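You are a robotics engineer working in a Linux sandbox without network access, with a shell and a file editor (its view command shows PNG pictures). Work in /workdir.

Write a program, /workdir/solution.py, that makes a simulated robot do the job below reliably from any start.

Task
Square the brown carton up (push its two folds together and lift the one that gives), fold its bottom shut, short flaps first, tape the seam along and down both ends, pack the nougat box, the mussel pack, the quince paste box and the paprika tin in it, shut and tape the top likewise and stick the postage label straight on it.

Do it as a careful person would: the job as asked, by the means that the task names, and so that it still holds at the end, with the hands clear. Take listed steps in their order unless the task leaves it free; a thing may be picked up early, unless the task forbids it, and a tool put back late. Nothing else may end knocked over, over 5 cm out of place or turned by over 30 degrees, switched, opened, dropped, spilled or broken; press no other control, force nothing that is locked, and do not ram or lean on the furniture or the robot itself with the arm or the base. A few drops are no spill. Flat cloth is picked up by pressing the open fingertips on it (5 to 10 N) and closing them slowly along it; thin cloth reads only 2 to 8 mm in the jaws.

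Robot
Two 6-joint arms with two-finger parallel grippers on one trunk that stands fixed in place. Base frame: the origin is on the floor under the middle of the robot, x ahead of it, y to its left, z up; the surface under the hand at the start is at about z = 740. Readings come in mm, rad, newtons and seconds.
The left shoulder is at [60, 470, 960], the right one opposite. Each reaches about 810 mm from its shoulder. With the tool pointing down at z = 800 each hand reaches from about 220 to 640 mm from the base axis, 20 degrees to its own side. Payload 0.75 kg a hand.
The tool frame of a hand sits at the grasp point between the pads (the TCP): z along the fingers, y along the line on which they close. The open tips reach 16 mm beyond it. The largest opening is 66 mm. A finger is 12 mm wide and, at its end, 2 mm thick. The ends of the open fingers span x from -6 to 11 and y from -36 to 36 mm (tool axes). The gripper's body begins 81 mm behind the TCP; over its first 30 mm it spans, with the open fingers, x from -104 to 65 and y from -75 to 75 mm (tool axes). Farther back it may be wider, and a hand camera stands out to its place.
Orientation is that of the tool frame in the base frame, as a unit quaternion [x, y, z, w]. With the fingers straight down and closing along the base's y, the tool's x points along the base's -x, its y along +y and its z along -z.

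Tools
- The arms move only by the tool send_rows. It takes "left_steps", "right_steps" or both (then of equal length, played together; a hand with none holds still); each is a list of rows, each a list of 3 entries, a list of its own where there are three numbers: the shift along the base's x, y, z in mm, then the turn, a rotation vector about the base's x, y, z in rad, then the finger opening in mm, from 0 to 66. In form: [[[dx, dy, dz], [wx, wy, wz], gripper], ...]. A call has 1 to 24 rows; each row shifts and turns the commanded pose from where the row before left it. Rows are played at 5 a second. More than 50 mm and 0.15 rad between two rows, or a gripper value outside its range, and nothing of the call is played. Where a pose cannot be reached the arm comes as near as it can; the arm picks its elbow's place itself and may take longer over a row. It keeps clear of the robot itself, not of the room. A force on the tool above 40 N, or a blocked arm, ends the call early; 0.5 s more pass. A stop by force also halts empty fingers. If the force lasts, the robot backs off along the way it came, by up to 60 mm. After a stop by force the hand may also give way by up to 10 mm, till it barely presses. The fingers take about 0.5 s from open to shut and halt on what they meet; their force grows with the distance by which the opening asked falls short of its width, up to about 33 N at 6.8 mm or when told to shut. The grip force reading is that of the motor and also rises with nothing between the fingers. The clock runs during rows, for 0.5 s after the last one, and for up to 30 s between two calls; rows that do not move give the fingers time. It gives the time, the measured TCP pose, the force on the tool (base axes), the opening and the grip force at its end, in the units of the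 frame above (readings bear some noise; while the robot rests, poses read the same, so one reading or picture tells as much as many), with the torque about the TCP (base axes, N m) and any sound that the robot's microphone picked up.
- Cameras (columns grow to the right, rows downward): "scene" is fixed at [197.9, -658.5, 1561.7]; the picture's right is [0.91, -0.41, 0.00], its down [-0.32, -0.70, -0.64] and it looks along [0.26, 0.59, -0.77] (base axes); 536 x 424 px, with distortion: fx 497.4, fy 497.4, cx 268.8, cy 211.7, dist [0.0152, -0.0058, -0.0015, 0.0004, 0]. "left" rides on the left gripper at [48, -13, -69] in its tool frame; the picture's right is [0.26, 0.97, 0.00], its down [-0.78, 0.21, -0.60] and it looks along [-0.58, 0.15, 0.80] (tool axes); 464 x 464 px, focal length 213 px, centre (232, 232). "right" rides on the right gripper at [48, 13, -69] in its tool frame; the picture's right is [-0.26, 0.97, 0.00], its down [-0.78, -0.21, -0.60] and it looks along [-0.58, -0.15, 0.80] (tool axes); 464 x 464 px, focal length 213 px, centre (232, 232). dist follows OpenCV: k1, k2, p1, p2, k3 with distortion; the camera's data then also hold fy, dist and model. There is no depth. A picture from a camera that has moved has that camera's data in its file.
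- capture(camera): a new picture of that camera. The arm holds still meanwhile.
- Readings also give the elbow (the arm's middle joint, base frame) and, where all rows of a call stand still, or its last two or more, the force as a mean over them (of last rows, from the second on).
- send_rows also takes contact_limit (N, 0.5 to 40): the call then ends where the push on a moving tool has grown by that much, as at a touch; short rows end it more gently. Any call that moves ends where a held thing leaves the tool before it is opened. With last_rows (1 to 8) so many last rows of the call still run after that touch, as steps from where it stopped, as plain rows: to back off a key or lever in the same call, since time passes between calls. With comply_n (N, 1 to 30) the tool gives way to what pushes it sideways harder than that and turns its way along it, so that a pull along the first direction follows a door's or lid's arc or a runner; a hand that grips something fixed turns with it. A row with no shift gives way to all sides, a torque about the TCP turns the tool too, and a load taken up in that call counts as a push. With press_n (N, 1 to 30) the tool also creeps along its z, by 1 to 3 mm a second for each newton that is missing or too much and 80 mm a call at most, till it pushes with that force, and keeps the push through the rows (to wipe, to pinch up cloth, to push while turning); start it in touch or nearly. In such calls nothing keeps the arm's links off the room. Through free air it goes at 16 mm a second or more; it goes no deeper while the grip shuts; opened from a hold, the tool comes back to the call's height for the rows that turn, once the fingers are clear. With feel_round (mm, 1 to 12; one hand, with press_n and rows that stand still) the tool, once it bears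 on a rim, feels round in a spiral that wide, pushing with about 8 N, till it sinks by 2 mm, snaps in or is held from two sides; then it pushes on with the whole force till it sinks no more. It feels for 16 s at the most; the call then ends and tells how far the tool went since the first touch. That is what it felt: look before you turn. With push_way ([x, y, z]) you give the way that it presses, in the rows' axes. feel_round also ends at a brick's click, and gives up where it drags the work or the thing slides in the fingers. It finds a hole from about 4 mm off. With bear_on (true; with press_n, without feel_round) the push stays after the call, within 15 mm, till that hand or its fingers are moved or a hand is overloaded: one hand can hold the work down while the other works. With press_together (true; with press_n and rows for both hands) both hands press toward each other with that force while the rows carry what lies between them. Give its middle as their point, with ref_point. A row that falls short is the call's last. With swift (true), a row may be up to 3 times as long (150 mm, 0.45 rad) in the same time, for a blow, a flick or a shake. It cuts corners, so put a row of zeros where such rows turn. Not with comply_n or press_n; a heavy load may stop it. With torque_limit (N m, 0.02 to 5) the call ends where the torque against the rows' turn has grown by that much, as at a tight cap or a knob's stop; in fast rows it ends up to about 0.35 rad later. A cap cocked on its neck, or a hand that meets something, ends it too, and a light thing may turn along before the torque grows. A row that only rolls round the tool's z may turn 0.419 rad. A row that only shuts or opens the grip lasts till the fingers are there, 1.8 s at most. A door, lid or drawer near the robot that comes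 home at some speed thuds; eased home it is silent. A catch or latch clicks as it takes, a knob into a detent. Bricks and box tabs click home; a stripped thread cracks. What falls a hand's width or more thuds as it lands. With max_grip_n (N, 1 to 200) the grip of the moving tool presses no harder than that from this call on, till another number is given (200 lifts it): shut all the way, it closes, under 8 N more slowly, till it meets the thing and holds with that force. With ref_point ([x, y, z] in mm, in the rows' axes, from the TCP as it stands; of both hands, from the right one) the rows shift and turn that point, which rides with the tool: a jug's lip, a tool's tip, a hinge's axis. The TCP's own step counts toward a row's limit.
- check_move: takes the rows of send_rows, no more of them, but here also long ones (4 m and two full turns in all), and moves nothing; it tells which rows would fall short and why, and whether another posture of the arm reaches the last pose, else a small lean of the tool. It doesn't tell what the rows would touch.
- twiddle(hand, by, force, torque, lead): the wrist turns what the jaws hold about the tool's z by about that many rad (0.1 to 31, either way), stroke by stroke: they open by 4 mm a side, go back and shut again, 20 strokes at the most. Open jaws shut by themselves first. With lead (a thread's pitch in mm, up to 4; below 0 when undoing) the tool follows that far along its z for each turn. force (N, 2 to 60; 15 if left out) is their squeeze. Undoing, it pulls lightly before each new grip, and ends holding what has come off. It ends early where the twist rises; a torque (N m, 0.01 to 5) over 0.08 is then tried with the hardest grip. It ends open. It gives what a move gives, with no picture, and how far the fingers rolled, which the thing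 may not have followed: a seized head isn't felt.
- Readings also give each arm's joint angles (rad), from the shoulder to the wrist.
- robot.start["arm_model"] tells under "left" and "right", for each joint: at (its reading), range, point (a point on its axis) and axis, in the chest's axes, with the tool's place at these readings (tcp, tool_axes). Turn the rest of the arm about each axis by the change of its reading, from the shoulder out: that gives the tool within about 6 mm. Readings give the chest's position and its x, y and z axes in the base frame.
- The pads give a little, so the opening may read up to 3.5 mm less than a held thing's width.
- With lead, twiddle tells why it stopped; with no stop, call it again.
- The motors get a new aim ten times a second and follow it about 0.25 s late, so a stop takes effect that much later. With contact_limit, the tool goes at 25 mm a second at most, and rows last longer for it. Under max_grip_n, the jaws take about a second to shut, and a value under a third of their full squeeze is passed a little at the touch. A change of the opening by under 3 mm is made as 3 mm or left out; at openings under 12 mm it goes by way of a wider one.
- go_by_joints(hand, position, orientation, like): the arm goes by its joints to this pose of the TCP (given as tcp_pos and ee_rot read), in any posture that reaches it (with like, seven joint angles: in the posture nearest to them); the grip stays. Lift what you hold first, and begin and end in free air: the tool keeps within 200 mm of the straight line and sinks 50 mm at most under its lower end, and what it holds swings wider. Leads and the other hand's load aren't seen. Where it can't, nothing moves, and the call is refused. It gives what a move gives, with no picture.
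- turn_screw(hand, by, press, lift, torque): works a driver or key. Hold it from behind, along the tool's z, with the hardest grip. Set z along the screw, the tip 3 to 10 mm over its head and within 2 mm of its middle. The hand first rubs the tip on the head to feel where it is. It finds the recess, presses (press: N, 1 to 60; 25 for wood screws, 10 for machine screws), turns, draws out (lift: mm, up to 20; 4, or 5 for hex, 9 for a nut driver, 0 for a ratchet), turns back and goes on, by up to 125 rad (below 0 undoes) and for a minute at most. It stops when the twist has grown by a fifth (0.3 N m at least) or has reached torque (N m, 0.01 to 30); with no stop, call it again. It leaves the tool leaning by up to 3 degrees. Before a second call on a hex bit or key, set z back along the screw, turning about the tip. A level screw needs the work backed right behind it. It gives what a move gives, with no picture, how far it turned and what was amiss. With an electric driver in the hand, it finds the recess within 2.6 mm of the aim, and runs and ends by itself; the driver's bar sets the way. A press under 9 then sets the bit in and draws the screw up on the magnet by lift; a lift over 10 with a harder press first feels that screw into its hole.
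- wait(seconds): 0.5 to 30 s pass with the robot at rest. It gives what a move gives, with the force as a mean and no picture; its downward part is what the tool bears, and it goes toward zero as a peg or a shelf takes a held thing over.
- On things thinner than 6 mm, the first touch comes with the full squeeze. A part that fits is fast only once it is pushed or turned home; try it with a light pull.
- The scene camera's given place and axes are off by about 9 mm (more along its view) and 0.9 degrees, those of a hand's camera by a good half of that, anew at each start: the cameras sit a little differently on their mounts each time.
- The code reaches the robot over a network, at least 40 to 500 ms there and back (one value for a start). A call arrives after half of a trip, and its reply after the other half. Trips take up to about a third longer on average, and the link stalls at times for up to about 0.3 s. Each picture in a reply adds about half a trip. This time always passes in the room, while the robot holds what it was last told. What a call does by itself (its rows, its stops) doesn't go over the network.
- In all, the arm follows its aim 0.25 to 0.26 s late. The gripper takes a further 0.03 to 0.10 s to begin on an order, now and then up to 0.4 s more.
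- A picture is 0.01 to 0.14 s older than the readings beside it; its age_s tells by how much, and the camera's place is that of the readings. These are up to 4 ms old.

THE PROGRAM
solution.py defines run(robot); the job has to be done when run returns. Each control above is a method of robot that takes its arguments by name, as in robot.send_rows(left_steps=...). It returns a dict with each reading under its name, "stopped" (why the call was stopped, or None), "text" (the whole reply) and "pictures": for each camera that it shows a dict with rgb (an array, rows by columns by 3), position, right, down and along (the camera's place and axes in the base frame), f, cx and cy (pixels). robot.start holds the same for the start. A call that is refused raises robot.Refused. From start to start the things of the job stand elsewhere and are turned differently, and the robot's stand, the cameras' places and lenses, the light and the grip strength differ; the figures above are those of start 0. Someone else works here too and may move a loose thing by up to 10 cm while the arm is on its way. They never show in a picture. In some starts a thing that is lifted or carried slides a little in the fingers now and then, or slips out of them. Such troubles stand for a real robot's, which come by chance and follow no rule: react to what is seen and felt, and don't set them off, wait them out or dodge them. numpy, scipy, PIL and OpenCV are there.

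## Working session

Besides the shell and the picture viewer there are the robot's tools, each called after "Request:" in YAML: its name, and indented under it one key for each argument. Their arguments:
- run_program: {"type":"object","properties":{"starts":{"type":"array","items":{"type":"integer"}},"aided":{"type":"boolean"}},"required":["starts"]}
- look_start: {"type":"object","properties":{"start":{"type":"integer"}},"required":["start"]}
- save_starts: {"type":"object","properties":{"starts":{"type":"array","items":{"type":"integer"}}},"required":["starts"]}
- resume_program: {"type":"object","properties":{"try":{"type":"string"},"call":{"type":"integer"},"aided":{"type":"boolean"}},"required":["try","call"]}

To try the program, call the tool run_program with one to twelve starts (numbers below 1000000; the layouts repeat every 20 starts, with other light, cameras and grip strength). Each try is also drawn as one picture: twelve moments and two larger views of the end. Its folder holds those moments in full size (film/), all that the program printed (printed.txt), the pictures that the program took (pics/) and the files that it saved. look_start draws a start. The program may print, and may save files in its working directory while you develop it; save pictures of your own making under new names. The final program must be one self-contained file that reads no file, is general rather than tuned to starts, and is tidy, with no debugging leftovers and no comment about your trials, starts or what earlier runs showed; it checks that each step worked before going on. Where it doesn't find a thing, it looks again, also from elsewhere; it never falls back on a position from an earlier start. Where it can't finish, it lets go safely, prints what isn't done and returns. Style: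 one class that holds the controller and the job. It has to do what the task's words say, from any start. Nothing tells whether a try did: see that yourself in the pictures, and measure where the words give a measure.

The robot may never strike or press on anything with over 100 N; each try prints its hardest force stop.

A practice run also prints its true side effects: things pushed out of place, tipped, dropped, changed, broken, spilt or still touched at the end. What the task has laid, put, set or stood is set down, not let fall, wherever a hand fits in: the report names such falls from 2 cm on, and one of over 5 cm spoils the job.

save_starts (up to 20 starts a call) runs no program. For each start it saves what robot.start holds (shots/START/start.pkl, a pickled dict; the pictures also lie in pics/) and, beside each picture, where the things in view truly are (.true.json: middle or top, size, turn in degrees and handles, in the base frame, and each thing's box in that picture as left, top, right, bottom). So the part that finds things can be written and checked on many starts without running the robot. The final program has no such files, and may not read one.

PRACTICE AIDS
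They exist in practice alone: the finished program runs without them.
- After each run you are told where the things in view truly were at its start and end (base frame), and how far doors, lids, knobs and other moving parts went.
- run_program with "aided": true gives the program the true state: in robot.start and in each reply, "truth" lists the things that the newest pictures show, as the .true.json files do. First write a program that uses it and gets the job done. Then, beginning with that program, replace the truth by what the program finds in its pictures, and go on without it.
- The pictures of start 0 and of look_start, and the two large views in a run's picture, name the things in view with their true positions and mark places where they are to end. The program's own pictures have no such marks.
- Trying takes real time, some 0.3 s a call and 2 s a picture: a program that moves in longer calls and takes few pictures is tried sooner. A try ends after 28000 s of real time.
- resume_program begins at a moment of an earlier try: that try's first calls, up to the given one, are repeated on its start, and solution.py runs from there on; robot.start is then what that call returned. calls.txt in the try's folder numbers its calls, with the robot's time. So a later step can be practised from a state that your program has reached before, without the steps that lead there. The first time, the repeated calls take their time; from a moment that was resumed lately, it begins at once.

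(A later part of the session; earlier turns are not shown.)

```bash
cd /workdir; cat runs/102_start125/log.txt; echo; cat runs/103_start111/log.txt; cat dry.py; cat dryall.sh
```

```text
loaded /workdir/runs/101_start125/ck_631.20.pkl
qL [1.06 0.94 0.83 0.21 0.79 2.78] fingers [ 0.14 -0.56 -0.82] x [ 0.2  -0.79  0.57] axis [-0.27 -0.96 -0.  ]
   qR [-0.31  0.14  2.64  1.45  1.34  0.38] [ 0.27  0.93 -0.26]
   qR [-0.22  0.43  2.62  1.6   1.3   0.1 ] [ 0.27  0.93 -0.26]
   qR [-0.16  0.43  2.61  1.66  1.3   0.1 ] [ 0.27  0.93 -0.26]
   qR [-0.16  0.26  2.63  1.62  1.29  0.25] [ 0.27  0.93 -0.26]
   qR [-0.16  0.27  2.68  1.71  1.3  -0.08] [ 0.33  0.92 -0.23]
   qR [-0.17  0.27  2.7   1.75  1.37 -0.36] [ 0.36  0.92 -0.17]
   qR [-0.18  0.33  2.69  1.75  1.46 -0.68] [ 0.36  0.93 -0.09]
   qR [-0.18  0.43  2.65  1.72  1.53 -1.  ] [ 0.33  0.94 -0.03]
   qR [-0.19  0.53  2.61  1.68  1.57 -1.31] [ 0.29  0.96 -0.  ]
   qR [-0.19  0.54  2.59  1.66  1.57 -1.56] [0.27 0.96 0.  ]
   qR [-0.19  0.55  2.55  1.6   1.56 -1.79] [ 0.22  0.97 -0.01]
   qR [-0.19  0.5   2.47  1.47  1.49 -1.91] [ 0.1   0.99 -0.1 ]
   qR [-0.15  0.38  2.41  1.31  1.36 -1.96] [-0.02  0.96 -0.28]
   qR [-0.08  0.24  2.4   1.19  1.19 -1.98] [-0.05  0.87 -0.5 ]
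   qR [ 0.    0.09  2.45  1.15  0.98 -2.05] [ 0.03  0.76 -0.65]
   qR [ 0.08 -0.02  2.57  1.29  0.76 -2.28] [ 0.19  0.68 -0.71]
   qR [ 0.08  0.27  2.59  1.63  0.73 -2.73] [ 0.19  0.68 -0.71]
   qR [ 0.02  0.12  2.6   1.43  0.75 -2.54] [ 0.19  0.68 -0.71]
   qR [-0.1  -0.08  2.6   1.15  0.87 -2.29] [ 0.19  0.68 -0.71]
   [357] fit 0.33 c 347 -230 861 yaw -15.7 up -0 -100 0 th 90 fl 90 90 90 90 | 0 0 0 0 (lrs, 0 s)
         true    c 346 -229 860 yaw -16.1 up -0 -100 -0 th 88 fl 90 90 90 92 | 1 1 1 -0  err 1 -1 0 0.4
   0 c 2 -0 -0 roll -0 axis 0 -0 | L -1 12 84 R 34 10 -78 ; -34 10 -78 | e 2 1 -4 / 2 -1 -3 | dqL -1 13 -15 -8 9 6
   0 c -1 -1 33 roll 0 axis 0 -2 | L -1 12 84 R 35 10 -78 ; -33 10 -78 | e -2 -0 -8 / -0 0 -1 | dqL 3 9 7 -1 -9 7
   15 c -1 -1 36 roll 15 axis 1 -0 | L -3 11 83 R 34 10 -78 ; -34 10 -78 | e -0 -1 -3 / 1 -1 -0 | dqL 2 7 -7 -3 1 4
   30 c -2 -2 47 roll 30 axis 1 -1 | L -5 9 83 R 34 11 -77 ; -34 11 -78 | e -0 -2 -6 / 1 -1 -1 | dqL 2 13 -6 -2 -7 5
   45 c -3 -1 52 roll 45 axis 2 -1 | L -6 7 83 R 34 11 -77 ; -34 11 -77 | e 0 -2 -4 / 2 -1 1 | dqL 2 16 -17 -5 4 10
   60 c -5 -2 44 roll 60 axis 3 -1 | L -7 5 83 R 33 11 -76 ; -35 11 -76 | e -0 -2 -5 / 0 -1 0 | dqL 1 17 -16 2 4 -1
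   75 c -4 -1 29 roll 75 axis 2 -0 | L -7 3 83 R 33 11 -76 ; -35 11 -76 | e 0 -1 -5 / 2 -1 -0 | dqL 0 18 -22 1 12 -3
   90 c -4 -1 27 roll 91 axis 3 0 | L -6 1 83 R 33 11 -76 ; -35 10 -76 | e 0 -2 -5 / 2 -2 -1 | dqL -1 17 -15 6 3 -6
   105 c -4 -1 21 roll 106 axis 3 1 | L -5 -1 83 R 33 10 -76 ; -35 10 -76 | e 1 -1 -5 / 1 -0 -1 | dqL -1 16 -16 3 5 -2
   120 c -5 -1 13 roll 120 axis 3 2 | L -3 -3 83 R 33 10 -76 ; -35 10 -77 | e -1 -1 -6 / 0 -0 -2 | dqL 1 12 -6 5 -2 -2
   135 c -3 -2 9 roll 136 axis 3 4 | L -2 -4 83 R 33 10 -77 ; -35 10 -77 | e -1 -3 -2 / -0 -1 -2 | dqL 2 10 -11 3 -3 0
   150 c -4 -3 8 roll 82 axis 1 3 | L -6 3 83 R 17 -26 -77 ; -9 37 -78 | e -1 -3 -1 / 0 -1 -1 | dqL 2 9 -12 4 -1 -3
   165 c -4 -3 3 roll 86 axis 1 5 | L -6 3 83 R 11 -29 -78 ; -2 37 -78 | e -1 -3 1 / -0 0 -2 | dqL 3 5 -12 2 1 -1
   180 c -1 -3 -1 roll 88 axis -0 5 | L -6 3 83 R 5 -34 -78 ; 6 34 -78 | e -1 -3 2 / -0 0 -2 | dqL 3 7 -18 2 5 -0

loaded /workdir/runs/101_start111/ck_749.50.pkl
qL [ 0.94  1.    0.79  0.49  0.67 -0.7 ] fingers [ 0.15 -0.69 -0.71] x [-0.15  0.69 -0.71] axis [ 0.31  0.95 -0.  ]
   qR [-0.17  0.1   2.46 -1.71 -1.13 -2.49] [ 0.28  0.86 -0.42]
   qR [-0.1   0.33  2.46 -1.53 -1.09 -2.75] [ 0.28  0.86 -0.42]
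   qR [-0.06  0.33  2.45 -1.49 -1.07 -2.74] [ 0.28  0.86 -0.42]
   qR [-0.06  0.2   2.45 -1.56 -1.07 -2.59] [ 0.28  0.86 -0.42]
   qR [-0.08  0.27  2.37 -1.66 -1.17 -2.32] [ 0.19  0.9  -0.38]
   qR [-0.11  0.32  2.33 -1.68 -1.3  -2.08] [ 0.14  0.95 -0.28]
   qR [-0.13  0.4   2.34 -1.61 -1.42 -1.93] [ 0.16  0.98 -0.16]
   qR [-0.13  0.48  2.37 -1.5  -1.49 -1.8 ] [ 0.22  0.97 -0.06]
   qR [-0.13  0.56  2.41 -1.41 -1.53 -1.66] [ 0.28  0.96 -0.01]
   qR [-0.12  0.56  2.43 -1.38 -1.54 -1.42] [ 0.31  0.95 -0.  ]
   qR [-0.12  0.57  2.44 -1.35 -1.53 -1.18] [ 0.34  0.94 -0.01]
   qR [-0.1   0.54  2.5  -1.27 -1.48 -0.95] [ 0.4   0.92 -0.06]
   qR [-0.08  0.45  2.56 -1.19 -1.36 -0.67] [ 0.45  0.88 -0.16]
   qR [-0.05  0.35  2.57 -1.2  -1.2  -0.33] [ 0.45  0.85 -0.28]
   qR [-0.04  0.29  2.53 -1.33 -1.08  0.06] [ 0.38  0.84 -0.38]
   qR [-0.06  0.31  2.45 -1.5  -1.07  0.43] [ 0.28  0.86 -0.42]
   qR [-0.06  0.57  2.41 -1.39 -1.1   0.17] [ 0.28  0.86 -0.42]
   qR [-0.11  0.45  2.45 -1.48 -1.1   0.27] [ 0.28  0.86 -0.42]
   qR [-0.21  0.26  2.48 -1.66 -1.13  0.45] [ 0.28  0.86 -0.42]
   [388] fit 0.27 c 404 -222 860 yaw -17.9 up 0 -100 -0 th 90 fl 90 90 90 90 | 0 0 0 0 (lrs, 0 s)
         true    c 405 -223 860 yaw -18.0 up -0 -100 0 th 90 fl 91 104 91 107 | 1 1 1 -1  err -1 1 0 0.1
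   0 c -0 1 0 roll -0 axis -0 -0 | L 0 7 80 R 35 10 -80 ; -33 10 -79 | e -1 -0 0 / 1 0 -1 | dqL 1 3 -11 -11 13 8
   0 c -2 1 33 roll -0 axis -0 -4 | L 0 8 80 R 36 11 -79 ; -32 11 -78 | e -2 1 -7 / 1 1 1 | dqL 3 7 5 -7 1 2
   15 c 1 1 34 roll 0 axis -1 -3 | L -0 8 80 R 30 20 -78 ; -36 3 -78 | e -1 0 -5 / 0 0 0 | dqL 3 4 2 -12 1 6
   30 c 2 0 47 roll -3 axis -2 -3 | L -0 8 81 R 26 26 -78 ; -35 -4 -77 | e -2 0 -6 / 0 0 0 | dqL 3 6 2 -8 1 6
   45 c 5 0 51 roll -18 axis -4 -3 | L 0 7 80 R 26 27 -77 ; -35 -3 -76 | e -2 -0 -5 / 2 -0 0 | dqL 3 7 -0 -5 3 3
   60 c 8 0 45 roll -33 axis -4 -2 | L -0 6 80 R 26 28 -76 ; -35 -2 -76 | e -2 -1 -3 / 2 -1 1 | dqL 5 5 -6 -13 7 1
   75 c 11 -0 37 roll -42 axis -4 -0 | L -1 7 80 R 23 33 -76 ; -35 -2 -75 | e 0 -1 6 / 1 -1 3 | dqL 2 -2 -13 -10 7 0
   90 c 14 1 33 roll -54 axis -5 0 | L -1 7 80 R 21 38 -75 ; -35 -2 -75 | e 0 -1 3 / 1 -1 1 | dqL 1 -2 -6 -9 2 0
   105 c 15 1 22 roll -69 axis -5 1 | L -2 7 80 R 20 38 -75 ; -35 -1 -75 | e 0 -0 1 / 1 -1 -1 | dqL 2 2 -8 -11 5 0
   120 c 14 1 14 roll -84 axis -5 2 | L -3 7 80 R 21 39 -75 ; -35 -0 -75 | e -0 -1 2 / 0 -0 -1 | dqL 2 2 -12 -10 8 2
   135 c 14 1 7 roll -99 axis -4 3 | L -3 8 80 R 21 40 -76 ; -34 0 -76 | e 0 -1 3 / 0 0 -1 | dqL 2 3 -16 -15 9 6
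   150 c 11 1 -0 roll -113 axis -3 4 | L -3 8 80 R 22 40 -76 ; -33 0 -76 | e 0 -1 4 / -1 1 -0 | dqL 2 -2 -9 -13 5 1
   165 c 6 -1 -5 roll -118 axis -1 0 | L -5 9 80 R 17 35 -76 ; -29 -15 -77 | e -1 -1 1 / 1 1 1 | dqL 2 5 -15 -12 12 4
   180 c 7 -1 -5 roll -118 axis -1 0 | L -4 9 80 R 15 39 -76 ; -17 -21 -77 | e -0 -2 5 / 0 0 1 | dqL 3 -0 -15 -15 10 5
exec(open('/workdir/dev.py').read())
class Fake:
    class Refused(Exception): pass
    def __init__(s,n): s.start=pickle.load(open('/workdir/shots/%d/start.pkl'%n,'rb'))
class Dry(Dev):
    rows=0
    def call(s,name,**kw):
        s.n+=1; r=dict(s.now); r['stopped']=None
        k=max([len(v) for n,v in kw.items() if n.endswith('_steps')]+[0]); r['t']+=k/5+.8+kw.get('seconds',0)+3*(name=='go_by_joints')
        for h in SIDE:
            p,R=forward(h,s.aim[h]); r[h+'_tcp_pos']=p.tolist(); r[h+'_ee_rot']=Rotation.from_matrix(R).as_quat().tolist(); r[h+'_joint angles']=np.insert(s.aim[h],2,0).tolist()
            r[h+'_finger_gap']=max(s.grip[h],s.width.get(h,0))
        s.now=r; s.heard+='rip snap'; return r
    width={}
    def grasp(s,name,stroke,width,*a):
        s.width={stroke.hand:width}; Packer.grasp(s,name,stroke,width,*a)
    def unload(s,h): s.width={}; return Packer.unload(s,h)
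    def snapshot(s,c): s.call('capture'); return None
    def ck(s,name=''): say('CK',name,'t %.0f'%s.now['t'],'cpu %.0f'%(time.process_time()-s.t0))
    def match_carton(s,guesses,views,**f): return changed(guesses[0],score=1)
    def spot(s,n,views,*a): s.note(n,s.things[n].shape,s.things[n].place); return 0
    def check_carton(s,views): pass
    def pinch_flap(s): s.set_grip("right",0)
    def buckle(s,*a): Packer.buckle(s,*a); return True
    def see_flat(s): s.look(vec(*s.carton.pos[:2],s.table),0,distance=340); return True
    def tape_cover(s):
        top, ahead, left = lid(s.carton)
        for way in (1,-1): s.peek("right", top + way * HALF_LONG * ahead, heading(way * ahead - 0.7 * left), 40, 200)
        return [1]
    def survey(s):
        s.__dict__.update(pickle.load(open('/workdir/v/map%d.pkl'%s.layout,'rb'))); s.homes={}; s.passed=set(); s.parked=set()
        for h in SIDE: s.restart(h); s.rest(h)
    def free_hands(s):
        pickle.dump({k:v for k,v in s.__dict__.items() if k not in('robot','troubles')},open('/workdir/v/dry%d.pkl'%s.layout,'wb')); return Packer.free_hands(s)
    def attempt(s,step,*a):
        s.ck(step.__name__+' '+' '.join(str(x) if not isinstance(x,Record) else I(x.pos[:2]) for x in a)); step(*a)
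def load(n):
    global _log; _log=sys.stdout
    d=Dry(Fake(n)); d.__dict__.update(pickle.load(open('/workdir/v/dry%d.pkl'%n,'rb'))); d.t0=time.process_time(); return d
if __name__=='__main__' and len(sys.argv)>1:
    _log=sys.stdout
    for n in map(int,sys.argv[1:]):
        say('######## layout',n); d=Dry(Fake(n)); d.layout=n; d.t0=time.process_time()
        try: d.work()
        except Exception: say(traceback.format_exc())
        say('end t %.0f calls %d cpu %.0f'%(d.now['t'],d.n,time.process_time()-d.t0))
#!/bin/bash
export OMP_NUM_THREADS=1 OPENBLAS_NUM_THREADS=1
cd /workdir; echo ${@:-$(seq 0 19)} | tr ' ' '\n' | xargs -P2 -I{} sh -c 'timeout 400 python3 dry.py {} > v/dry{}.txt 2>&1'
for n in ${@:-$(seq 0 19)}; do echo "$n: $(grep -h 'GAVE UP\|Error\|^end' v/dry$n.txt | cut -c1-150 | tr '\n' ' ') | $(grep -h '  place' v/dry$n.txt | awk '{printf "%s,%s,%s:%s  ",$2,$3,$4,$6}')"; done
```

```bash
cd /workdir; for s in 111 123 126 127; do echo "== $s"; grep -n 'lay_tape\|tape cover' runs/101_start$s/log.txt | cut -c1-120 | sed -e 's/  */ /g' | awk 'NR<=46'; done | head -150
```

```text
== 111
129: [260] lay_tape:2031 r 560 -271 1034 e -1 -3 -12 F 19 2 -1 gap 21.7 
130: [262] lay_tape:2033 r 524 -260 1051 e 5 -7 -5 F 20 0 -3 gap 22.8 
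131: [263] lay_tape:2034 r 515 -255 1115 e 2 -4 -6 F 18 2 1 gap 23.0 
132: [264] lay_tape:2036 r 503 -251 1125 e 2 -5 -4 F 17 3 4 gap 23.0 
133: [265] lay_tape:2036 r 499 -247 1128 e -2 -0 -8 F -12 -3 -11 gap 21.8 
134: [266] lay_tape:2039 r 484 -241 1128 e -1 0 -9 F 15 4 3 gap 21.7 
135: [267] lay_tape:2040 r 473 -239 1124 e -4 -1 9 F 9 1 14 gap 21.8 
136: [268] lay_tape:2041 r 408 -216 1122 e -2 -2 8 F 9 2 15 gap 21.8 
137: [269] lay_tape:2043 l 340 -210 923 e -3 0 -1 F -9 15 6 gap 0.0 
138: [270] lay_tape:2044 l 365 -142 923 e -0 1 -1 F 2 -3 3 gap 0.0 
139: [271] lay_tape:2045 l 366 -141 922 e 0 2 -1 F 2 -5 24 gap 0.0 
140: [272] lay_tape:2046 r 175 -133 1040 e -1 -1 -9 F 4 -9 -1 gap 23.1 
141: [273] lay_tape:2047 r 151 -124 1034 e -1 -1 -7 F 4 -9 -4 gap 22.8 
142: [274] lay_tape:2048 r 133 -119 1024 e -3 -2 -9 F -1 1 1 gap 21.8 
143: [275] lay_tape:2049 r 149 -123 1025 e -6 1 -7 F -11 11 -2 gap 22.4 rip
144: [276] lay_tape:2050 r 153 -125 1016 e -7 1 -7 F -10 11 -2 gap 22.7 
145: [277] lay_tape:2051 r 169 -131 1039 e -2 -1 -11 F 1 2 -11 gap 22.8 rip
147: [278] lay_tape:2052 r 158 -130 1148 e -2 -0 -11 F 1 1 -11 gap 22.8 snap
148: [279] lay_tape:2053 l 367 -141 924 e 2 2 1 F 1 1 6 gap 0.0 
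149: [280] lay_tape:2054 l 376 -115 983 e 1 1 -0 F 9 -14 -3 gap 0.0 
156: tape cover [0.5 0. 0.56 0.56]
178: [336] lay_tape:2031 r 567 -268 1037 e -1 -0 -10 F 20 3 -2 gap 21.8 
179: [340] lay_tape:2033 r 530 -260 1057 e 4 -7 0 F 20 2 -2 gap 22.8 
180: [341] lay_tape:2034 r 520 -253 1120 e 0 -1 -1 F 14 2 0 gap 22.7 rip
181: [342] lay_tape:2036 r 508 -248 1125 e -0 -0 -4 F 16 4 3 gap 21.8 
182: [343] lay_tape:2039 r 492 -242 1124 e 0 -0 -6 F 16 5 1 gap 21.8 
183: [344] lay_tape:2040 r 481 -240 1119 e -3 -1 4 F 10 2 9 gap 21.8 rip
184: [345] lay_tape:2041 r 416 -219 1118 e -1 -2 3 F 9 1 11 gap 21.8 rip
185: [346] lay_tape:2043 l 346 -209 921 e -1 1 -2 F -9 16 4 gap 0.0 
186: [347] lay_tape:2044 l 371 -142 922 e 1 1 -1 F 2 -3 4 gap 0.0 
187: [348] lay_tape:2045 l 370 -142 922 e 1 2 -1 F 8 -14 24 gap 0.0 
188: [349] lay_tape:2046 r 180 -138 1044 e -1 -1 -5 F 2 0 4 gap 22.5 rip, rip, rip
189: [350] lay_tape:2047 r 157 -131 1036 e -0 -1 -5 F 4 -9 -3 gap 22.5 
190: [351] lay_tape:2048 r 139 -126 1027 e -1 -2 -6 F -0 1 1 gap 21.8 
191: [352] lay_tape:2049 r 155 -129 1028 e -6 1 -5 F -11 11 -3 gap 22.3 rip
192: [353] lay_tape:2050 r 159 -131 1018 e -5 1 -4 F -10 10 -3 gap 23.0 rip
193: [354] lay_tape:2051 r 174 -137 1043 e -2 -2 -7 F 1 2 -12 gap 23.0 rip
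195: [355] lay_tape:2052 r 163 -135 1150 e -2 0 -10 F 1 2 -12 gap 23.0 snap
196: [356] lay_tape:2053 l 372 -140 922 e 2 4 -1 F -7 8 6 gap 0.0 
197: [357] lay_tape:2054 l 379 -117 983 e 1 1 -1 F 9 -14 -4 gap 0.0 
204: tape cover [1. 1. 1. 1.]
== 123
121: [236] lay_tape:2031 r 566 -258 1035 e 1 -2 -12 F 3 0 1 gap 21.8 
122: [239] lay_tape:2033 r 532 -242 1053 e 6 -9 -5 F 21 -0 -3 gap 22.4 
123: [240] lay_tape:2034 r 523 -236 1114 e 2 -6 -7 F 19 2 1 gap 23.1 rip, rip
124: [241] lay_tape:2036 r 510 -223 1124 e 0 1 -6 F 16 5 2 gap 21.8 
125: [242] lay_tape:2039 r 496 -214 1125 e 0 1 -6 F 16 4 4 gap 21.8 
126: [243] lay_tape:2040 r 485 -212 1122 e -3 -1 6 F 11 3 12 gap 21.8 rip
127: [244] lay_tape:2041 r 427 -179 1121 e -0 -5 6 F 10 4 12 gap 21.8 rip
128: [245] lay_tape:2043 l 362 -163 921 e 0 2 -3 F -9 14 3 gap 0.0 
129: [246] lay_tape:2044 l 394 -102 922 e 1 0 -2 F 3 -3 4 gap 0.0 
130: [247] lay_tape:2045 l 395 -101 921 e 1 1 -3 F 8 -8 24 gap 0.0 rip
131: [248] lay_tape:2046 r 211 -50 1042 e -2 -3 -8 F 2 -10 -0 gap 22.7 rip, rip, rip, rip
132: [249] lay_tape:2047 r 191 -35 1036 e -1 -1 -6 F 4 -12 -1 gap 22.4 
133: [250] lay_tape:2048 r 175 -26 1025 e -1 -1 -8 F 0 2 1 gap 21.8 
134: [251] lay_tape:2049 r 188 -34 1026 e -7 2 -7 F -7 16 -5 gap 22.0 rip
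135: [252] lay_tape:2050 r 190 -35 1017 e -8 3 -6 F -9 16 -5 gap 22.0 rip
136: [253] lay_tape:2051 r 207 -44 1039 e -2 0 -11 F -0 1 -10 gap 22.2 rip
138: [254] lay_tape:2052 r 196 -44 1147 e -3 0 -13 F 1 0 -11 gap 22.2 snap
139: [255] lay_tape:2053 l 395 -101 921 e 1 2 -3 F -9 12 5 gap 0.0 
140: [256] lay_tape:2054 l 409 -76 981 e 3 1 -3 F -2 2 -5 gap 0.0 
147: tape cover [1. 1. 1. 1.]
385: [664] lay_tape:2031 r 583 -206 967 e -3 0 -10 F 2 0 0 gap 21.8 
386: [668] lay_tape:2033 r 552 -197 984 e 7 -9 -2 F 21 3 -6 gap 22.0 rip
388: [669] lay_tape:2034 r 541 -190 1046 e 3 -4 -4 F 19 4 0 gap 22.4 snap, rip, rip
389: [670] lay_tape:2036 r 527 -182 1050 e -0 -1 -9 F 17 7 -0 gap 21.8 
390: [671] lay_tape:2039 r 513 -176 1051 e 1 -1 -9 F 16 7 -1 gap 21.8 
391: [672] lay_tape:2040 r 502 -173 1048 e -2 -1 3 F 11 3 9 gap 21.8 rip
392: [673] lay_tape:2041 r 438 -146 1047 e -1 -2 3 F 10 4 8 gap 21.8 rip
393: [674] lay_tape:2043 l 361 -132 849 e -2 3 -3 F 0 1 4 gap 0.0 
394: [675] lay_tape:2044 l 394 -71 852 e -1 0 -1 F 1 -2 4 gap 0.0 
395: [676] lay_tape:2045 l 394 -71 849 e -0 1 -4 F 8 -8 22 gap 0.0 
396: [677] lay_tape:2046 r 209 -48 973 e -0 -2 -6 F 2 -10 3 gap 22.4 rip, rip, rip
397: [678] lay_tape:2047 r 187 -40 965 e 0 -3 -6 F 3 -11 1 gap 22.4 rip
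398: [679] lay_tape:2048 r 168 -32 953 e -2 -1 -9 F 1 1 0 gap 21.8 
399: [680] lay_tape:2049 r 181 -37 956 e -9 2 -6 F -9 13 -6 gap 22.0 rip
400: [681] lay_tape:2050 r 183 -38 945 e -10 2 -7 F -11 11 -7 gap 22.0 rip
402: [682] lay_tape:2051 r 203 -46 969 e -1 -2 -10 F 0 0 -12 gap 22.4 rip, snap, rip
404: [683] lay_tape:2052 r 194 -47 1078 e -0 -2 -11 F 1 1 -12 gap 22.4 snap
405: [684] lay_tape:2053 l 394 -70 850 e -1 2 -3 F -8 9 6 gap 0.0 
406: [685] lay_tape:2054 l 409 -45 911 e 2 1 -2 F 10 -12 -5 gap 0.0 
413: tape cover [1. 1. 1. 1.]
== 126
116: [226] lay_tape:2031 r 529 -217 1036 e -1 -1 -12 F 4 -0 0 gap 21.8 
117: [230] lay_tape:2033 r 494 -208 1055 e 5 -8 -3 F 18 1 -3 gap 22.4 
118: [231] lay_tape:2034 r 485 -203 1116 e 4 -5 -6 F 17 2 0 gap 22.7 rip
119: [232] lay_tape:2036 r 470 -194 1126 e -1 -1 -5 F 14 5 2 gap 21.8 rip
120: [233] lay_tape:2039 r 453 -188 1126 e -2 -0 -5 F 13 5 3 gap 21.8 
121: [234] lay_tape:2040 r 442 -186 1124 e -5 -2 7 F 8 2 12 gap 21.8 rip
122: [235] lay_tape:2041 r 379 -163 1122 e -2 -4 6 F 7 3 13 gap 21.8 rip
123: [236] lay_tape:2043 l 314 -157 921 e -1 1 -4 F -5 10 4 gap 0.0 
124: [237] lay_tape:2044 l 337 -91 924 e 1 1 -1 F 2 -1 4 gap 0.0 
125: [238] lay_tape:2045 l 338 -90 921 e 1 2 -4 F 4 -6 22 gap 0.0 
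126: [239] lay_tape:2046 r 147 -73 1042 e -1 -1 -9 F 4 -8 -1 gap 22.9 rip, rip, rip, rip
127: [240] lay_tape:2047 r 124 -64 1036 e -1 -1 -7 F 4 -9 -2 gap 22.9 
128: [241] lay_tape:2048 r 106 -58 1024 e -2 -1 -10 F -1 1 -0 gap 22.0 rip
129: [242] lay_tape:2049 r 120 -63 1026 e -8 1 -8 F -10 12 -5 gap 22.0 rip
130: [243] lay_tape:2050 r 123 -64 1016 e -8 1 -8 F -10 13 -5 gap 22.2 
131: [244] lay_tape:2051 r 139 -71 1040 e -3 -1 -11 F -1 1 -12 gap 22.2 rip
133: [245] lay_tape:2052 r 129 -70 1149 e -3 0 -12 F 1 1 -11 gap 22.2 snap
134: [246] lay_tape:2053 l 338 -89 921 e 1 3 -4 F -5 6 6 gap 0.0 
135: [247] lay_tape:2054 l 346 -64 982 e 1 1 -3 F 8 -11 -4 gap 0.0 
142: tape cover [1. 1. 1. 1.]
383: [614] lay_tape:2031 r 545 -194 968 e -2 -1 -9 F 3 0 1 gap 21.8 
384: [617] lay_tape:2033 r 510 -186 984 e 6 -8 -3 F 19 2 -5 gap 22.2 rip
386: [618] lay_tape:2034 r 500 -179 1047 e 2 -4 -4 F 17 3 -1 gap 22.4 snap, rip
387: [619] lay_tape:2036 r 486 -172 1055 e -0 -1 -4 F 14 5 -0 gap 21.8 
388: [620] lay_tape:2039 r 470 -167 1056 e -1 -1 -4 F 13 6 0 gap 21.8 
389: [621] lay_tape:2040 r 461 -164 1051 e -2 -2 5 F 9 3 8 gap 21.8 rip
390: [622] lay_tape:2041 r 395 -143 1050 e -1 -4 5 F 7 4 10 gap 21.8 rip
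391: [623] lay_tape:2043 l 323 -144 849 e -1 2 -4 F -8 10 5 gap 0.0 
392: [624] lay_tape:2044 l 347 -78 852 e -2 2 -2 F -3 4 4 gap 0.0 
393: [625] lay_tape:2045 l 349 -78 849 e 0 3 -4 F 5 -5 22 gap 0.0 
394: [626] lay_tape:2046 r 161 -57 973 e -1 -2 -7 F 3 -9 2 gap 22.4 rip, rip, rip
395: [627] lay_tape:2047 r 139 -50 967 e 0 -2 -5 F 4 -8 -0 gap 22.2 rip
396: [628] lay_tape:2048 r 120 -44 955 e -1 -3 -8 F -2 1 0 gap 21.8 
397: [629] lay_tape:2049 r 133 -49 957 e -8 -1 -6 F -11 11 -5 gap 22.0 rip
398: [630] lay_tape:2050 r 136 -49 948 e -10 0 -4 F -11 11 -6 gap 22.0 rip
400: [631] lay_tape:2051 r 155 -57 970 e -1 -3 -10 F 0 1 -11 gap 22.2 rip, snap, rip
402: [632] lay_tape:2052 r 144 -55 1079 e -2 -2 -11 F 1 1 -10 gap 22.2 snap
403: [633] lay_tape:2053 l 349 -77 850 e 1 4 -4 F -8 8 4 gap 0.0 
404: [634] lay_tape:2054 l 359 -53 911 e 0 1 -3 F 8 -11 -7 gap 0.0 
411: tape cover [1. 1. 1. 1.]
== 127
116: [229] lay_tape:2031 r 539 -220 1034 e -0 -1 -12 F 12 3 0 gap 21.8 
117: [233] lay_tape:2033 r 503 -210 1054 e 7 -7 -2 F 15 2 -5 gap 22.6 
118: [234] lay_tape:2034 r 492 -204 1118 e 2 -3 -2 F 17 4 3 gap 22.6 rip
119: [235] lay_tape:2036 r 479 -198 1124 e 0 -1 -4 F 15 7 2 gap 21.8 
120: [236] lay_tape:2039 r 464 -193 1123 e 0 -1 -6 F 15 5 1 gap 21.8 
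121: [237] lay_tape:2040 r 454 -191 1118 e -1 -2 3 F 11 4 11 gap 21.8 rip
122: [238] lay_tape:2041 r 387 -167 1117 e -1 -2 3 F 9 4 11 gap 21.8 rip
123: [239] lay_tape:2043 l 323 -159 922 e -1 0 -1 F -8 13 4 gap 0.0 
124: [240] lay_tape:2044 l 347 -92 922 e 2 0 -1 F 1 -1 5 gap 0.0 
125: [241] lay_tape:2045 l 348 -92 922 e 2 1 -1 F 6 -8 25 gap 0.0 
126: [242] lay_tape:2046 r 154 -83 1042 e 0 -1 -7 F 4 -9 -0 gap 22.6 rip, rip, rip
127: [243] lay_tape:2047 r 130 -75 1036 e -1 -1 -5 F 5 -11 -3 gap 22.6 
128: [244] lay_tape:2048 r 113 -68 1026 e -1 -0 -6 F -0 3 1 gap 21.8 rip
129: [245] lay_tape:2049 r 128 -74 1026 e -5 1 -6 F -9 13 -5 gap 22.6 rip
130: [246] lay_tape:2050 r 130 -76 1017 e -7 0 -5 F -11 13 -4 gap 22.6 rip
131: [247] lay_tape:2051 r 145 -81 1040 e -3 -1 -8 F 1 0 -11 gap 22.9 rip
133: [248] lay_tape:2052 r 136 -80 1149 e -3 -0 -9 F 1 1 -11 gap 22.9 snap
134: [249] lay_tape:2053 l 349 -90 922 e 3 2 -1 F -4 6 5 gap 0.0 
135: [250] lay_tape:2054 l 354 -66 981 e 1 -0 -1 F 8 -12 -3 gap 0.0 
142: tape cover [1. 1. 1. 1.]
365: [586] lay_tape:2031 r 541 -211 969 e -2 -2 -6 F 3 -1 0 gap 21.8 
366: [589] lay_tape:2033 r 507 -201 980 e 6 -6 -5 F 16 3 -7 gap 22.6 rip
368: [590] lay_tape:2034 r 497 -195 1041 e 3 -3 -8 F 18 4 -2 gap 22.6 snap, rip
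369: [591] lay_tape:2036 r 483 -190 1052 e 1 -1 -5 F 16 4 1 gap 21.8 
370: [592] lay_tape:2039 r 467 -183 1053 e -0 -0 -5 F 13 5 -0 gap 21.8 
```

```bash
cd /workdir; cat src/12_vision.py src/14_match.py src/16_shapes.py
```

```text
def project(view, points):
    local = (points - view.pos) @ view.rot
    return view.centre + view.focal * local[..., :2] / np.maximum(local[..., 2:], 1e-3)


def sights(view, pixels):
    """The directions in which pixels look, in the camera's own axes."""
    return unit(np.insert((pixels - view.centre) / view.focal, 2, 1.0, axis=-1))


def sample(image, pixels):
    """An image's values at any array of pixel places; zero outside it."""
    flat = np.clip(pixels, -5, 5000).astype(np.float32).reshape(-1, 2)
    rows = np.resize(flat, (len(flat) // 1000 + 1, 1000, 2))
    values = cv2.remap(image, rows, None, cv2.INTER_LINEAR)
    return values.reshape((-1,) + image.shape[2:])[:len(flat)].reshape(pixels.shape[:-1] + image.shape[2:])


def plane(xs, ys, z):
    """Points of a level plane, with x along the rows and y along the columns."""
    return np.stack(np.meshgrid(xs, ys, [z], indexing="ij"), -1)[:, :, 0].astype(float)


def open_sight(view, centres, radii):
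    """1 where the picture is clear of some balls, else 0."""
    height, width = view.rgb.shape[:2]
    ways = sights(view, plane(np.arange(1.5, width, 4), np.arange(1.5, height, 4), 0)[..., :2]) @ view.rot.T
    to = centres - view.pos
    outside = norm(to) > radii + 5
    to, radii = to[outside], radii[outside]
    clear = (ways @ to.T < np.sqrt(norm(to) ** 2 - radii ** 2)).all(-1).T
    clear = cv2.resize(clear.astype(np.float32), (width, height), interpolation=cv2.INTER_NEAREST)
    return cv2.erode(clear, np.ones((7, 7)), borderValue=0)


def features(view, step=1.25):
    """Keypoints of a picture, found where it is laid out flat on the table: pixels, places, descriptors."""
    points = plane(np.arange(100, 1000, step), np.arange(-900, 650, step), TABLE + 20)
    pixels = project(view, points)
    grey = sample(cv2.cvtColor(view.rgb, cv2.COLOR_RGB2GRAY), pixels)
    steep = (view.pos - points)[..., 2] > 0.45 * norm(view.pos - points)
    mask = cv2.erode((steep & (sample(view.clear, pixels) > 0.99)).astype(np.uint8), np.ones((9, 9)))
    sift = cv2.SIFT_create(1500, contrastThreshold=0.02)
    keys = {key.pt: cv2.KeyPoint(*key.pt, key.size, 0, key.response, key.octave) for key in sift.detect(grey, mask)}
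    keys, descriptors = sift.compute(grey, [key for key in keys.values() if key.size < 14])
    if len(keys) < 2:
        return Record(pixels=np.zeros((0, 2)), places=np.zeros((0, 3)), descriptors=np.zeros((0, 128)))
    places = points[0, 0] + step * np.array([(key.pt[1] - 0.25, key.pt[0] - 0.25, 0) for key in keys])
    return Record(pixels=project(view, places), places=places, descriptors=unit(np.sqrt(descriptors)))


def matches(views):
    """Pairs of sights that seem to show the same spot: the two views' numbers and the two directions."""
    found, pairs = [features(view) for view in views], []
    for (i, a), (j, b) in itertools.combinations(enumerate(found), 2):
        if min(len(a.places), len(b.places)) < 2:
            continue
        far = np.sqrt(np.maximum(2 - 2 * a.descriptors @ b.descriptors.T, 0))
        far[norm(a.places[:, None] - b.places) > 200] = 2
        best, (first, second) = far.argmin(1), np.partition(far, 1, axis=1)[:, :2].T
        good = np.flatnonzero((first < 0.8 * second) & (first < 0.5) & (far.argmin(0)[best] == np.arange(len(best))))
        pairs += [(i, j, sights(views[i], a.pixels[k]), sights(views[j], b.pixels[best[k]]))
                  for k in good[np.argsort(first[good])[:60]]]
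    return [np.array(column) for column in zip(*pairs)]


def misses(pos, rot, pairs):
    """The angles (rad) by which pairs of sights miss each other."""
    i, j, a, b = pairs
    a, b, base = np.einsum("nij,nj->ni", rot[i], a), np.einsum("nij,nj->ni", rot[j], b), pos[j] - pos[i]
    return (np.cross(a, b) * base).sum(-1) / np.hypot(norm(np.cross(a, base)), norm(np.cross(b, base)))


def true_camera(view, error):
    """A camera's place, given the errors of its arm's six joints and the shift and turn of its mount."""
    pos, rot = view.mount[0] + error[6:9], turn(error[9:]) @ view.mount[1]
    if view.camera == "scene":
        return pos, rot
    tool_pos, tool_rot = forward(view.camera, view.joints + error[:6])
    return tool_pos + tool_rot @ pos, tool_rot @ rot


def calibrate(views, pairs):
    """The errors of the cameras that make matching sights meet."""
    usual = np.array([[0.04] * 6 + [5.0] * 3 + [0.006] * 3] * 2 + [[0.0] * 6 + [7.0] * 3 + [0.015] * 3])

    def errors(x):
        return dict(zip(CAMERAS, x.reshape(3, 12) * usual))

    def miss_at(x):
        return misses(*map(np.array, zip(*[true_camera(view, errors(x)[view.camera]) for view in views])), pairs)

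    x = np.zeros(36)
    for scale in np.repeat([0.05, 0.025, 0.012, 0.006, 0.003, 0.002, 0.002], 2):
        miss = miss_at(x)
        weight = 1 / (1 + (miss / scale) ** 2) / max(scale, 0.004)
        slope = np.array([(miss_at(x + 1e-3 * step) - miss) / 1e-3 * weight for step in np.eye(36)])
        x = x - np.linalg.solve(slope @ slope.T + np.eye(36), slope @ (miss * weight) + x)
    return errors(x)


def tones(rgb):
    """Brightness, red against green and green against blue, all as logarithms."""
    r, g, b = np.moveaxis(np.log(rgb.astype(np.float32) + 10), -1, 0)
    return np.stack([(r + 2 * g + b) / 4, r - g, g - b], -1)


def colour_cast(views):
    """The tones of white in some pictures of one camera, and the gain that gives the table's wood its usual depth."""
    tone = np.concatenate([tones(view.rgb)[view.clear > 0][::7] for view in views])
    bright = tone[tone[:, 0] > np.percentile(tone[:, 0], 60)]
    white = np.median(bright[bright[:, 2] < np.percentile(bright[:, 2], 15) + 0.06], 0)
    wood = (tone - white)[(np.abs(tone - white - COLOURS["wood"][0])[:, 1:] < 0.18).all(-1), 1:]
    return white.astype(np.float32), np.float32(sum(COLOURS["wood"][0][1:]) / np.median(wood, 0).sum())

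def edge_fields(view):
    """Three ever sharper maps of how surely an edge runs through each pixel, by its doubled angle."""
    smooth = cv2.GaussianBlur(view.tone, (0, 0), 0.6)
    across, down = (cv2.Sobel(smooth, cv2.CV_32F, 1 - k, k) / 8 for k in range(2))
    xx, yy, xy = ((a * b).sum(-1) for a, b in ((across, across), (down, down), (across, down)))
    field = np.stack([xx - yy, 2 * xy], -1) * (view.clear / (xx + yy + 0.03 ** 2))[..., None]
    return [np.dstack([cv2.GaussianBlur(field, (0, 0), blur), view.clear]) for blur in (3.0, 1.5, 0.7)]


def strokes(starts, ends, step=9.0):
    """Points along straight edges, each with the edge's direction: rows of six numbers."""
    rows = []
    for start, end in zip(np.array(starts, float), np.array(ends, float)):
        count = max(int(norm(end - start) / step), 1)
        part = (np.arange(count)[:, None] + 0.5) / count
        rows.append(np.hstack([start + part * (end - start), np.tile(unit(end - start), (count, 1))]))
    return np.vstack(rows)


def box_edges(b, step=9.0):
    """The edges of a box; those of a thin one are the rim of its middle plane."""
    half = np.where(b.half < 2.5, 0, b.half)
    corners = np.unique(np.array(list(itertools.product((-1, 1), repeat=3))) * half, axis=0)
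    pairs = np.array([(p, q) for p, q in itertools.combinations(corners, 2) if (p != q).sum() == 1])
    return strokes(*(pairs @ b.rot.T + b.centre).swapaxes(0, 1), step)


def ring(centre, radius):
    corners = vec(*centre) + radius * spin(Z, np.arange(0, 361, 12.0)) @ X
    return strokes(corners[:-1], corners[1:], radius)


def spots(colour, xs, ys, z):
    """Places on a level face, each with the tones that it should show and their spread."""
    points = plane(xs, ys, z).reshape(-1, 3)
    return np.hstack([points, np.tile(np.ravel(COLOURS[colour]), (len(points), 1))])


def hidden(points, eye, boxes):
    """Which points lie behind one of the boxes as seen from eye."""
    way = unit(eye - points)
    result = np.zeros(points.shape[:-1], bool)
    for b in boxes:
        start, slope = (points - b.centre) @ b.rot, way @ b.rot + 1e-9
        first, last = np.sort([(side * (b.half - 0.4) - start) / slope for side in (-1, 1)], 0)
        result |= np.maximum(first.max(-1), 0) < last.min(-1)
    return result


def edge_votes(view, points, ways, level):
    """How well edges show at points of the world (-1 to 1), and whether the view can tell."""
    pixels = project(view, points)
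    way = project(view, points + ways) - pixels
    x, y = way[..., 0], way[..., 1]
    field = sample(view.edges[level], pixels)
    return (field[..., 0] * (y * y - x * x) - field[..., 1] * 2 * x * y) / (x * x + y * y + 1e-3), field[..., 2]


def colour_votes(view, points, colours):
    """How well points of the world show their colours (0 to 1), and whether the view can tell."""
    pixels = project(view, points)
    off = (sample(view.tone, pixels) - colours[..., :3]) / colours[..., 3:]
    known = sample(view.clear, pixels) * ((view.pos - points)[..., 2] > 0.35 * norm(view.pos - points))
    return known * np.exp(-0.5 * (off * off).sum(-1)), known


def placed(points, places, shift=True):
    """Points of a thing at each of its places, which are rows of x, y, z and yaw."""
    turned = points @ np.swapaxes(about(2, np.radians(places[..., 3])), -1, -2)
    return turned + places[..., None, :3] * shift


def agreement(shape, places, views, level, near=None):
    """How well a shape's edges and colours show at each of its places.

    What each view can see of the shape is worked out for the place near; without it, only what
    shows from above is used.
    """
    sums = np.zeros((4, len(places)))
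    for view in views:
        eye = 1e5 * Z if near is None else (view.pos - near[:3]) @ spin(Z, near[3])
        edges, marks = (rows[~hidden(rows[:, :3], eye, shape.boxes)] for rows in (shape.edges, shape.spots))
        if near is None:
            edges = edges[::len(edges) // 40 + 1]
        votes = edge_votes(view, placed(edges[:, :3], places), placed(edges[:, 3:], places, False), level)
        sums += np.array([vote.sum(-1) for vote in votes + colour_votes(view, placed(marks[:, :3], places), marks[:, 3:])])
    return sums[0] / (sums[1] + 0.2 * len(shape.edges)), sums[2] / (sums[3] + 0.3 * len(shape.spots) + 1e-6)


def best_views(shape, place, views, count=8):
    """The views that show a thing best."""
    points = placed(shape.edges[:, :3], place)
    worth = [sample(v.clear, project(v, points)).mean() * v.focal[0] / max(norm(v.pos - place[:3]), 250) for v in views]
    return [views[i] for i in np.argsort(worth)[::-1][:count] if worth[i] > 0]


def refine(shape, place, views, height=False, first=0):
    """Moves a shape from a rough place to where it fits best; gives the place and how well it fits."""
    views = best_views(shape, place, views)
    degree = np.degrees(1 / norm(shape.edges[:, :2]).mean())
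    moves = np.column_stack(grid(*[[0, -1, 1]] * 2, [0, -1, 1] if height else [0], [0, -degree, degree]))
    for level, step in ((0, 5.0), (1, 2.0), (2, 1.0), (2, 0.4))[first:]:
        for _ in range(8):
            edge, colour = agreement(shape, place + step * moves, views, level, place)
            best = np.argmax(edge + 0.3 * colour * (level == 0))
            place = place + step * moves[best]
            if not best:
                break
    return Record(place=place, edge=edge[best], colour=colour[best], score=edge[best] + 0.6 * colour[best])


def search(shape, views, low, high, z, yaws, tries=4):
    """The best fit of a shape whose origin lies within a level rectangle."""
    step = np.clip(norm(shape.edges[:, :2]).mean() / 8, 7, 12)
    places = np.column_stack(grid(np.arange(low[0], high[0], step), np.arange(low[1], high[1], step), [z], yaws))
    marks = shape.spots[::len(shape.spots) // 8 + 1]
    if len(places) > 3000:
        merit = []
        for some in np.array_split(places, len(places) // 3000):
            points = placed(marks[:, :3], some)
            votes, known = np.sum([colour_votes(view, points, marks[:, 3:]) for view in views], 0)
            merit.append((votes / (known + 0.5)).sum(-1))
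        places = places[np.argsort(np.concatenate(merit))[-3000:]]
    edge, colour = agreement(shape, places, views, 0)
    score, fits = edge + 0.3 * colour, []
    for _ in range(tries):
        place = places[np.argmax(score)]
        fits.append(refine(shape, place, views))
        score[(norm(places[:, :2] - place[:2]) < 2.5 * step) & (np.abs(places[:, 3] - place[3]) < 25)] = -1
    return max(fits, key=lambda fit: fit.score)

def solid(size, colour, step=9.0):
    """The shape of a box that stands on its origin."""
    b = box((0, 0, size[2] / 2), size)
    xs, ys = (np.linspace(6 - half, half - 6, count) for half, count in zip(b.half, (5, 3)))
    return Record(boxes=[b], edges=box_edges(b, step), spots=spots(colour, xs, ys, size[2]))


def sides_up(size, colour):
    """The shapes of a box on each of the sides on which it may come to rest."""
    return [solid((*sorted(np.delete(size, up), reverse=True), size[up]), colour) for up in range(3) if size[up] < 80]


def gun_shape():
    """The tape gun on its side, with its origin at the height of its middle."""
    boxes = gun_boxes(np.zeros(3), np.eye(3))
    rim = [ring((35, 9, 27), 54), ring((35, 9, 27), 38)]
    marks = [spots("red", [-140, -110, -80, -50], [-18], 14), spots("red", [15, 55], [-11, 29], 29),
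             spots("orange", [-11, 81], [9], 29), spots("orange", [35], [-37, 55], 29)]
    return Record(boxes=[box((35, 9, 0), (76, 76, 52)), boxes["gun handle"]], spots=np.vstack(marks),
                  edges=np.vstack(rim + [box_edges(boxes["gun handle"])]))


def label_shape(ground="slate"):
    """The label on a ground of some colour; its x points from the free end to the yellow band."""
    band = strokes([(40, -38, 0)], [(40, 38, 0)])
    marks = [spots("white", [-50, -15, 15], [-34, 34], 0), spots("yellow", [48], [-33, 0, 33], 0),
             spots(ground, [0, 65], [-48, 48], 0)]
    return Record(boxes=[], edges=np.vstack([box_edges(box((0, 0, 0), LABEL + (0,)), 6), band]), spots=np.vstack(marks))


def flat_shape():
    """The flat carton; its x points from the fold at the short upper wall to the other fold."""
    long, wide, top = (LENGTH + WIDTH) / 2, HINGE[0] + FLAP, 2 * BOARD
    slots = strokes([(WIDTH - long, s * HINGE[0], top) for s in (-1, 1)], [(WIDTH - long, s * wide, top) for s in (-1, 1)], 4)
    return Record(boxes=[], edges=np.vstack([box_edges(box((0, 0, top), (2 * long, 2 * wide, 0)), 12), slots]),
                  spots=spots("card", np.linspace(-160, 160, 5), [-105, 0, 105], top))


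def tray_shape(size, inside=None):
    """A white board or basin on the wooden table, by its upper rim."""
    edges = box_edges(box((0, 0, size[2]), (size[0], size[1], 0)), 14)
    rim = edges[::3]
    outward = np.abs(rim[:, [4, 3, 5]]) * np.sign(rim[:, :3])
    marks = [np.hstack([rim[:, :3] + outward * by, np.tile(np.ravel(COLOURS[colour]), (len(rim), 1))])
             for colour, by in ((("white", -6), ("wood", 12)) if inside is None else (("white", -5),))]
    if inside:
        marks.append(spots(inside, [-30, 0, 30], [-40, 0, 40], size[2] - 10))
    return Record(boxes=[], edges=edges, spots=np.vstack(marks))


def leaflet_box(place):
    """The leaflet that leans back from its lower edge at place."""
    rot = spin(Z, place[3]) @ spin(Y, -60.5)
    return box(place[:3] + rot @ vec(152, 0, -10), (304, 423, 20), rot)


def leaflet_shape():
    b = leaflet_box(np.zeros(4))
    marks = spots("white", [12, 150], [-200, -100, 0, 100, 200], 0)
    marks[:, :3] = marks[:, :3] @ b.rot.T
    return Record(boxes=[], edges=box_edges(box(b.rot[:, 0] * 152, (304, 423, 0), b.rot), 14), spots=marks)


def table_edge_shape():
    return Record(boxes=[], edges=strokes([(0, -400, 0)], [(0, 400, 0)], 20),
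                  spots=spots("wood", [10], np.linspace(-400, 400, 15), 0))
```

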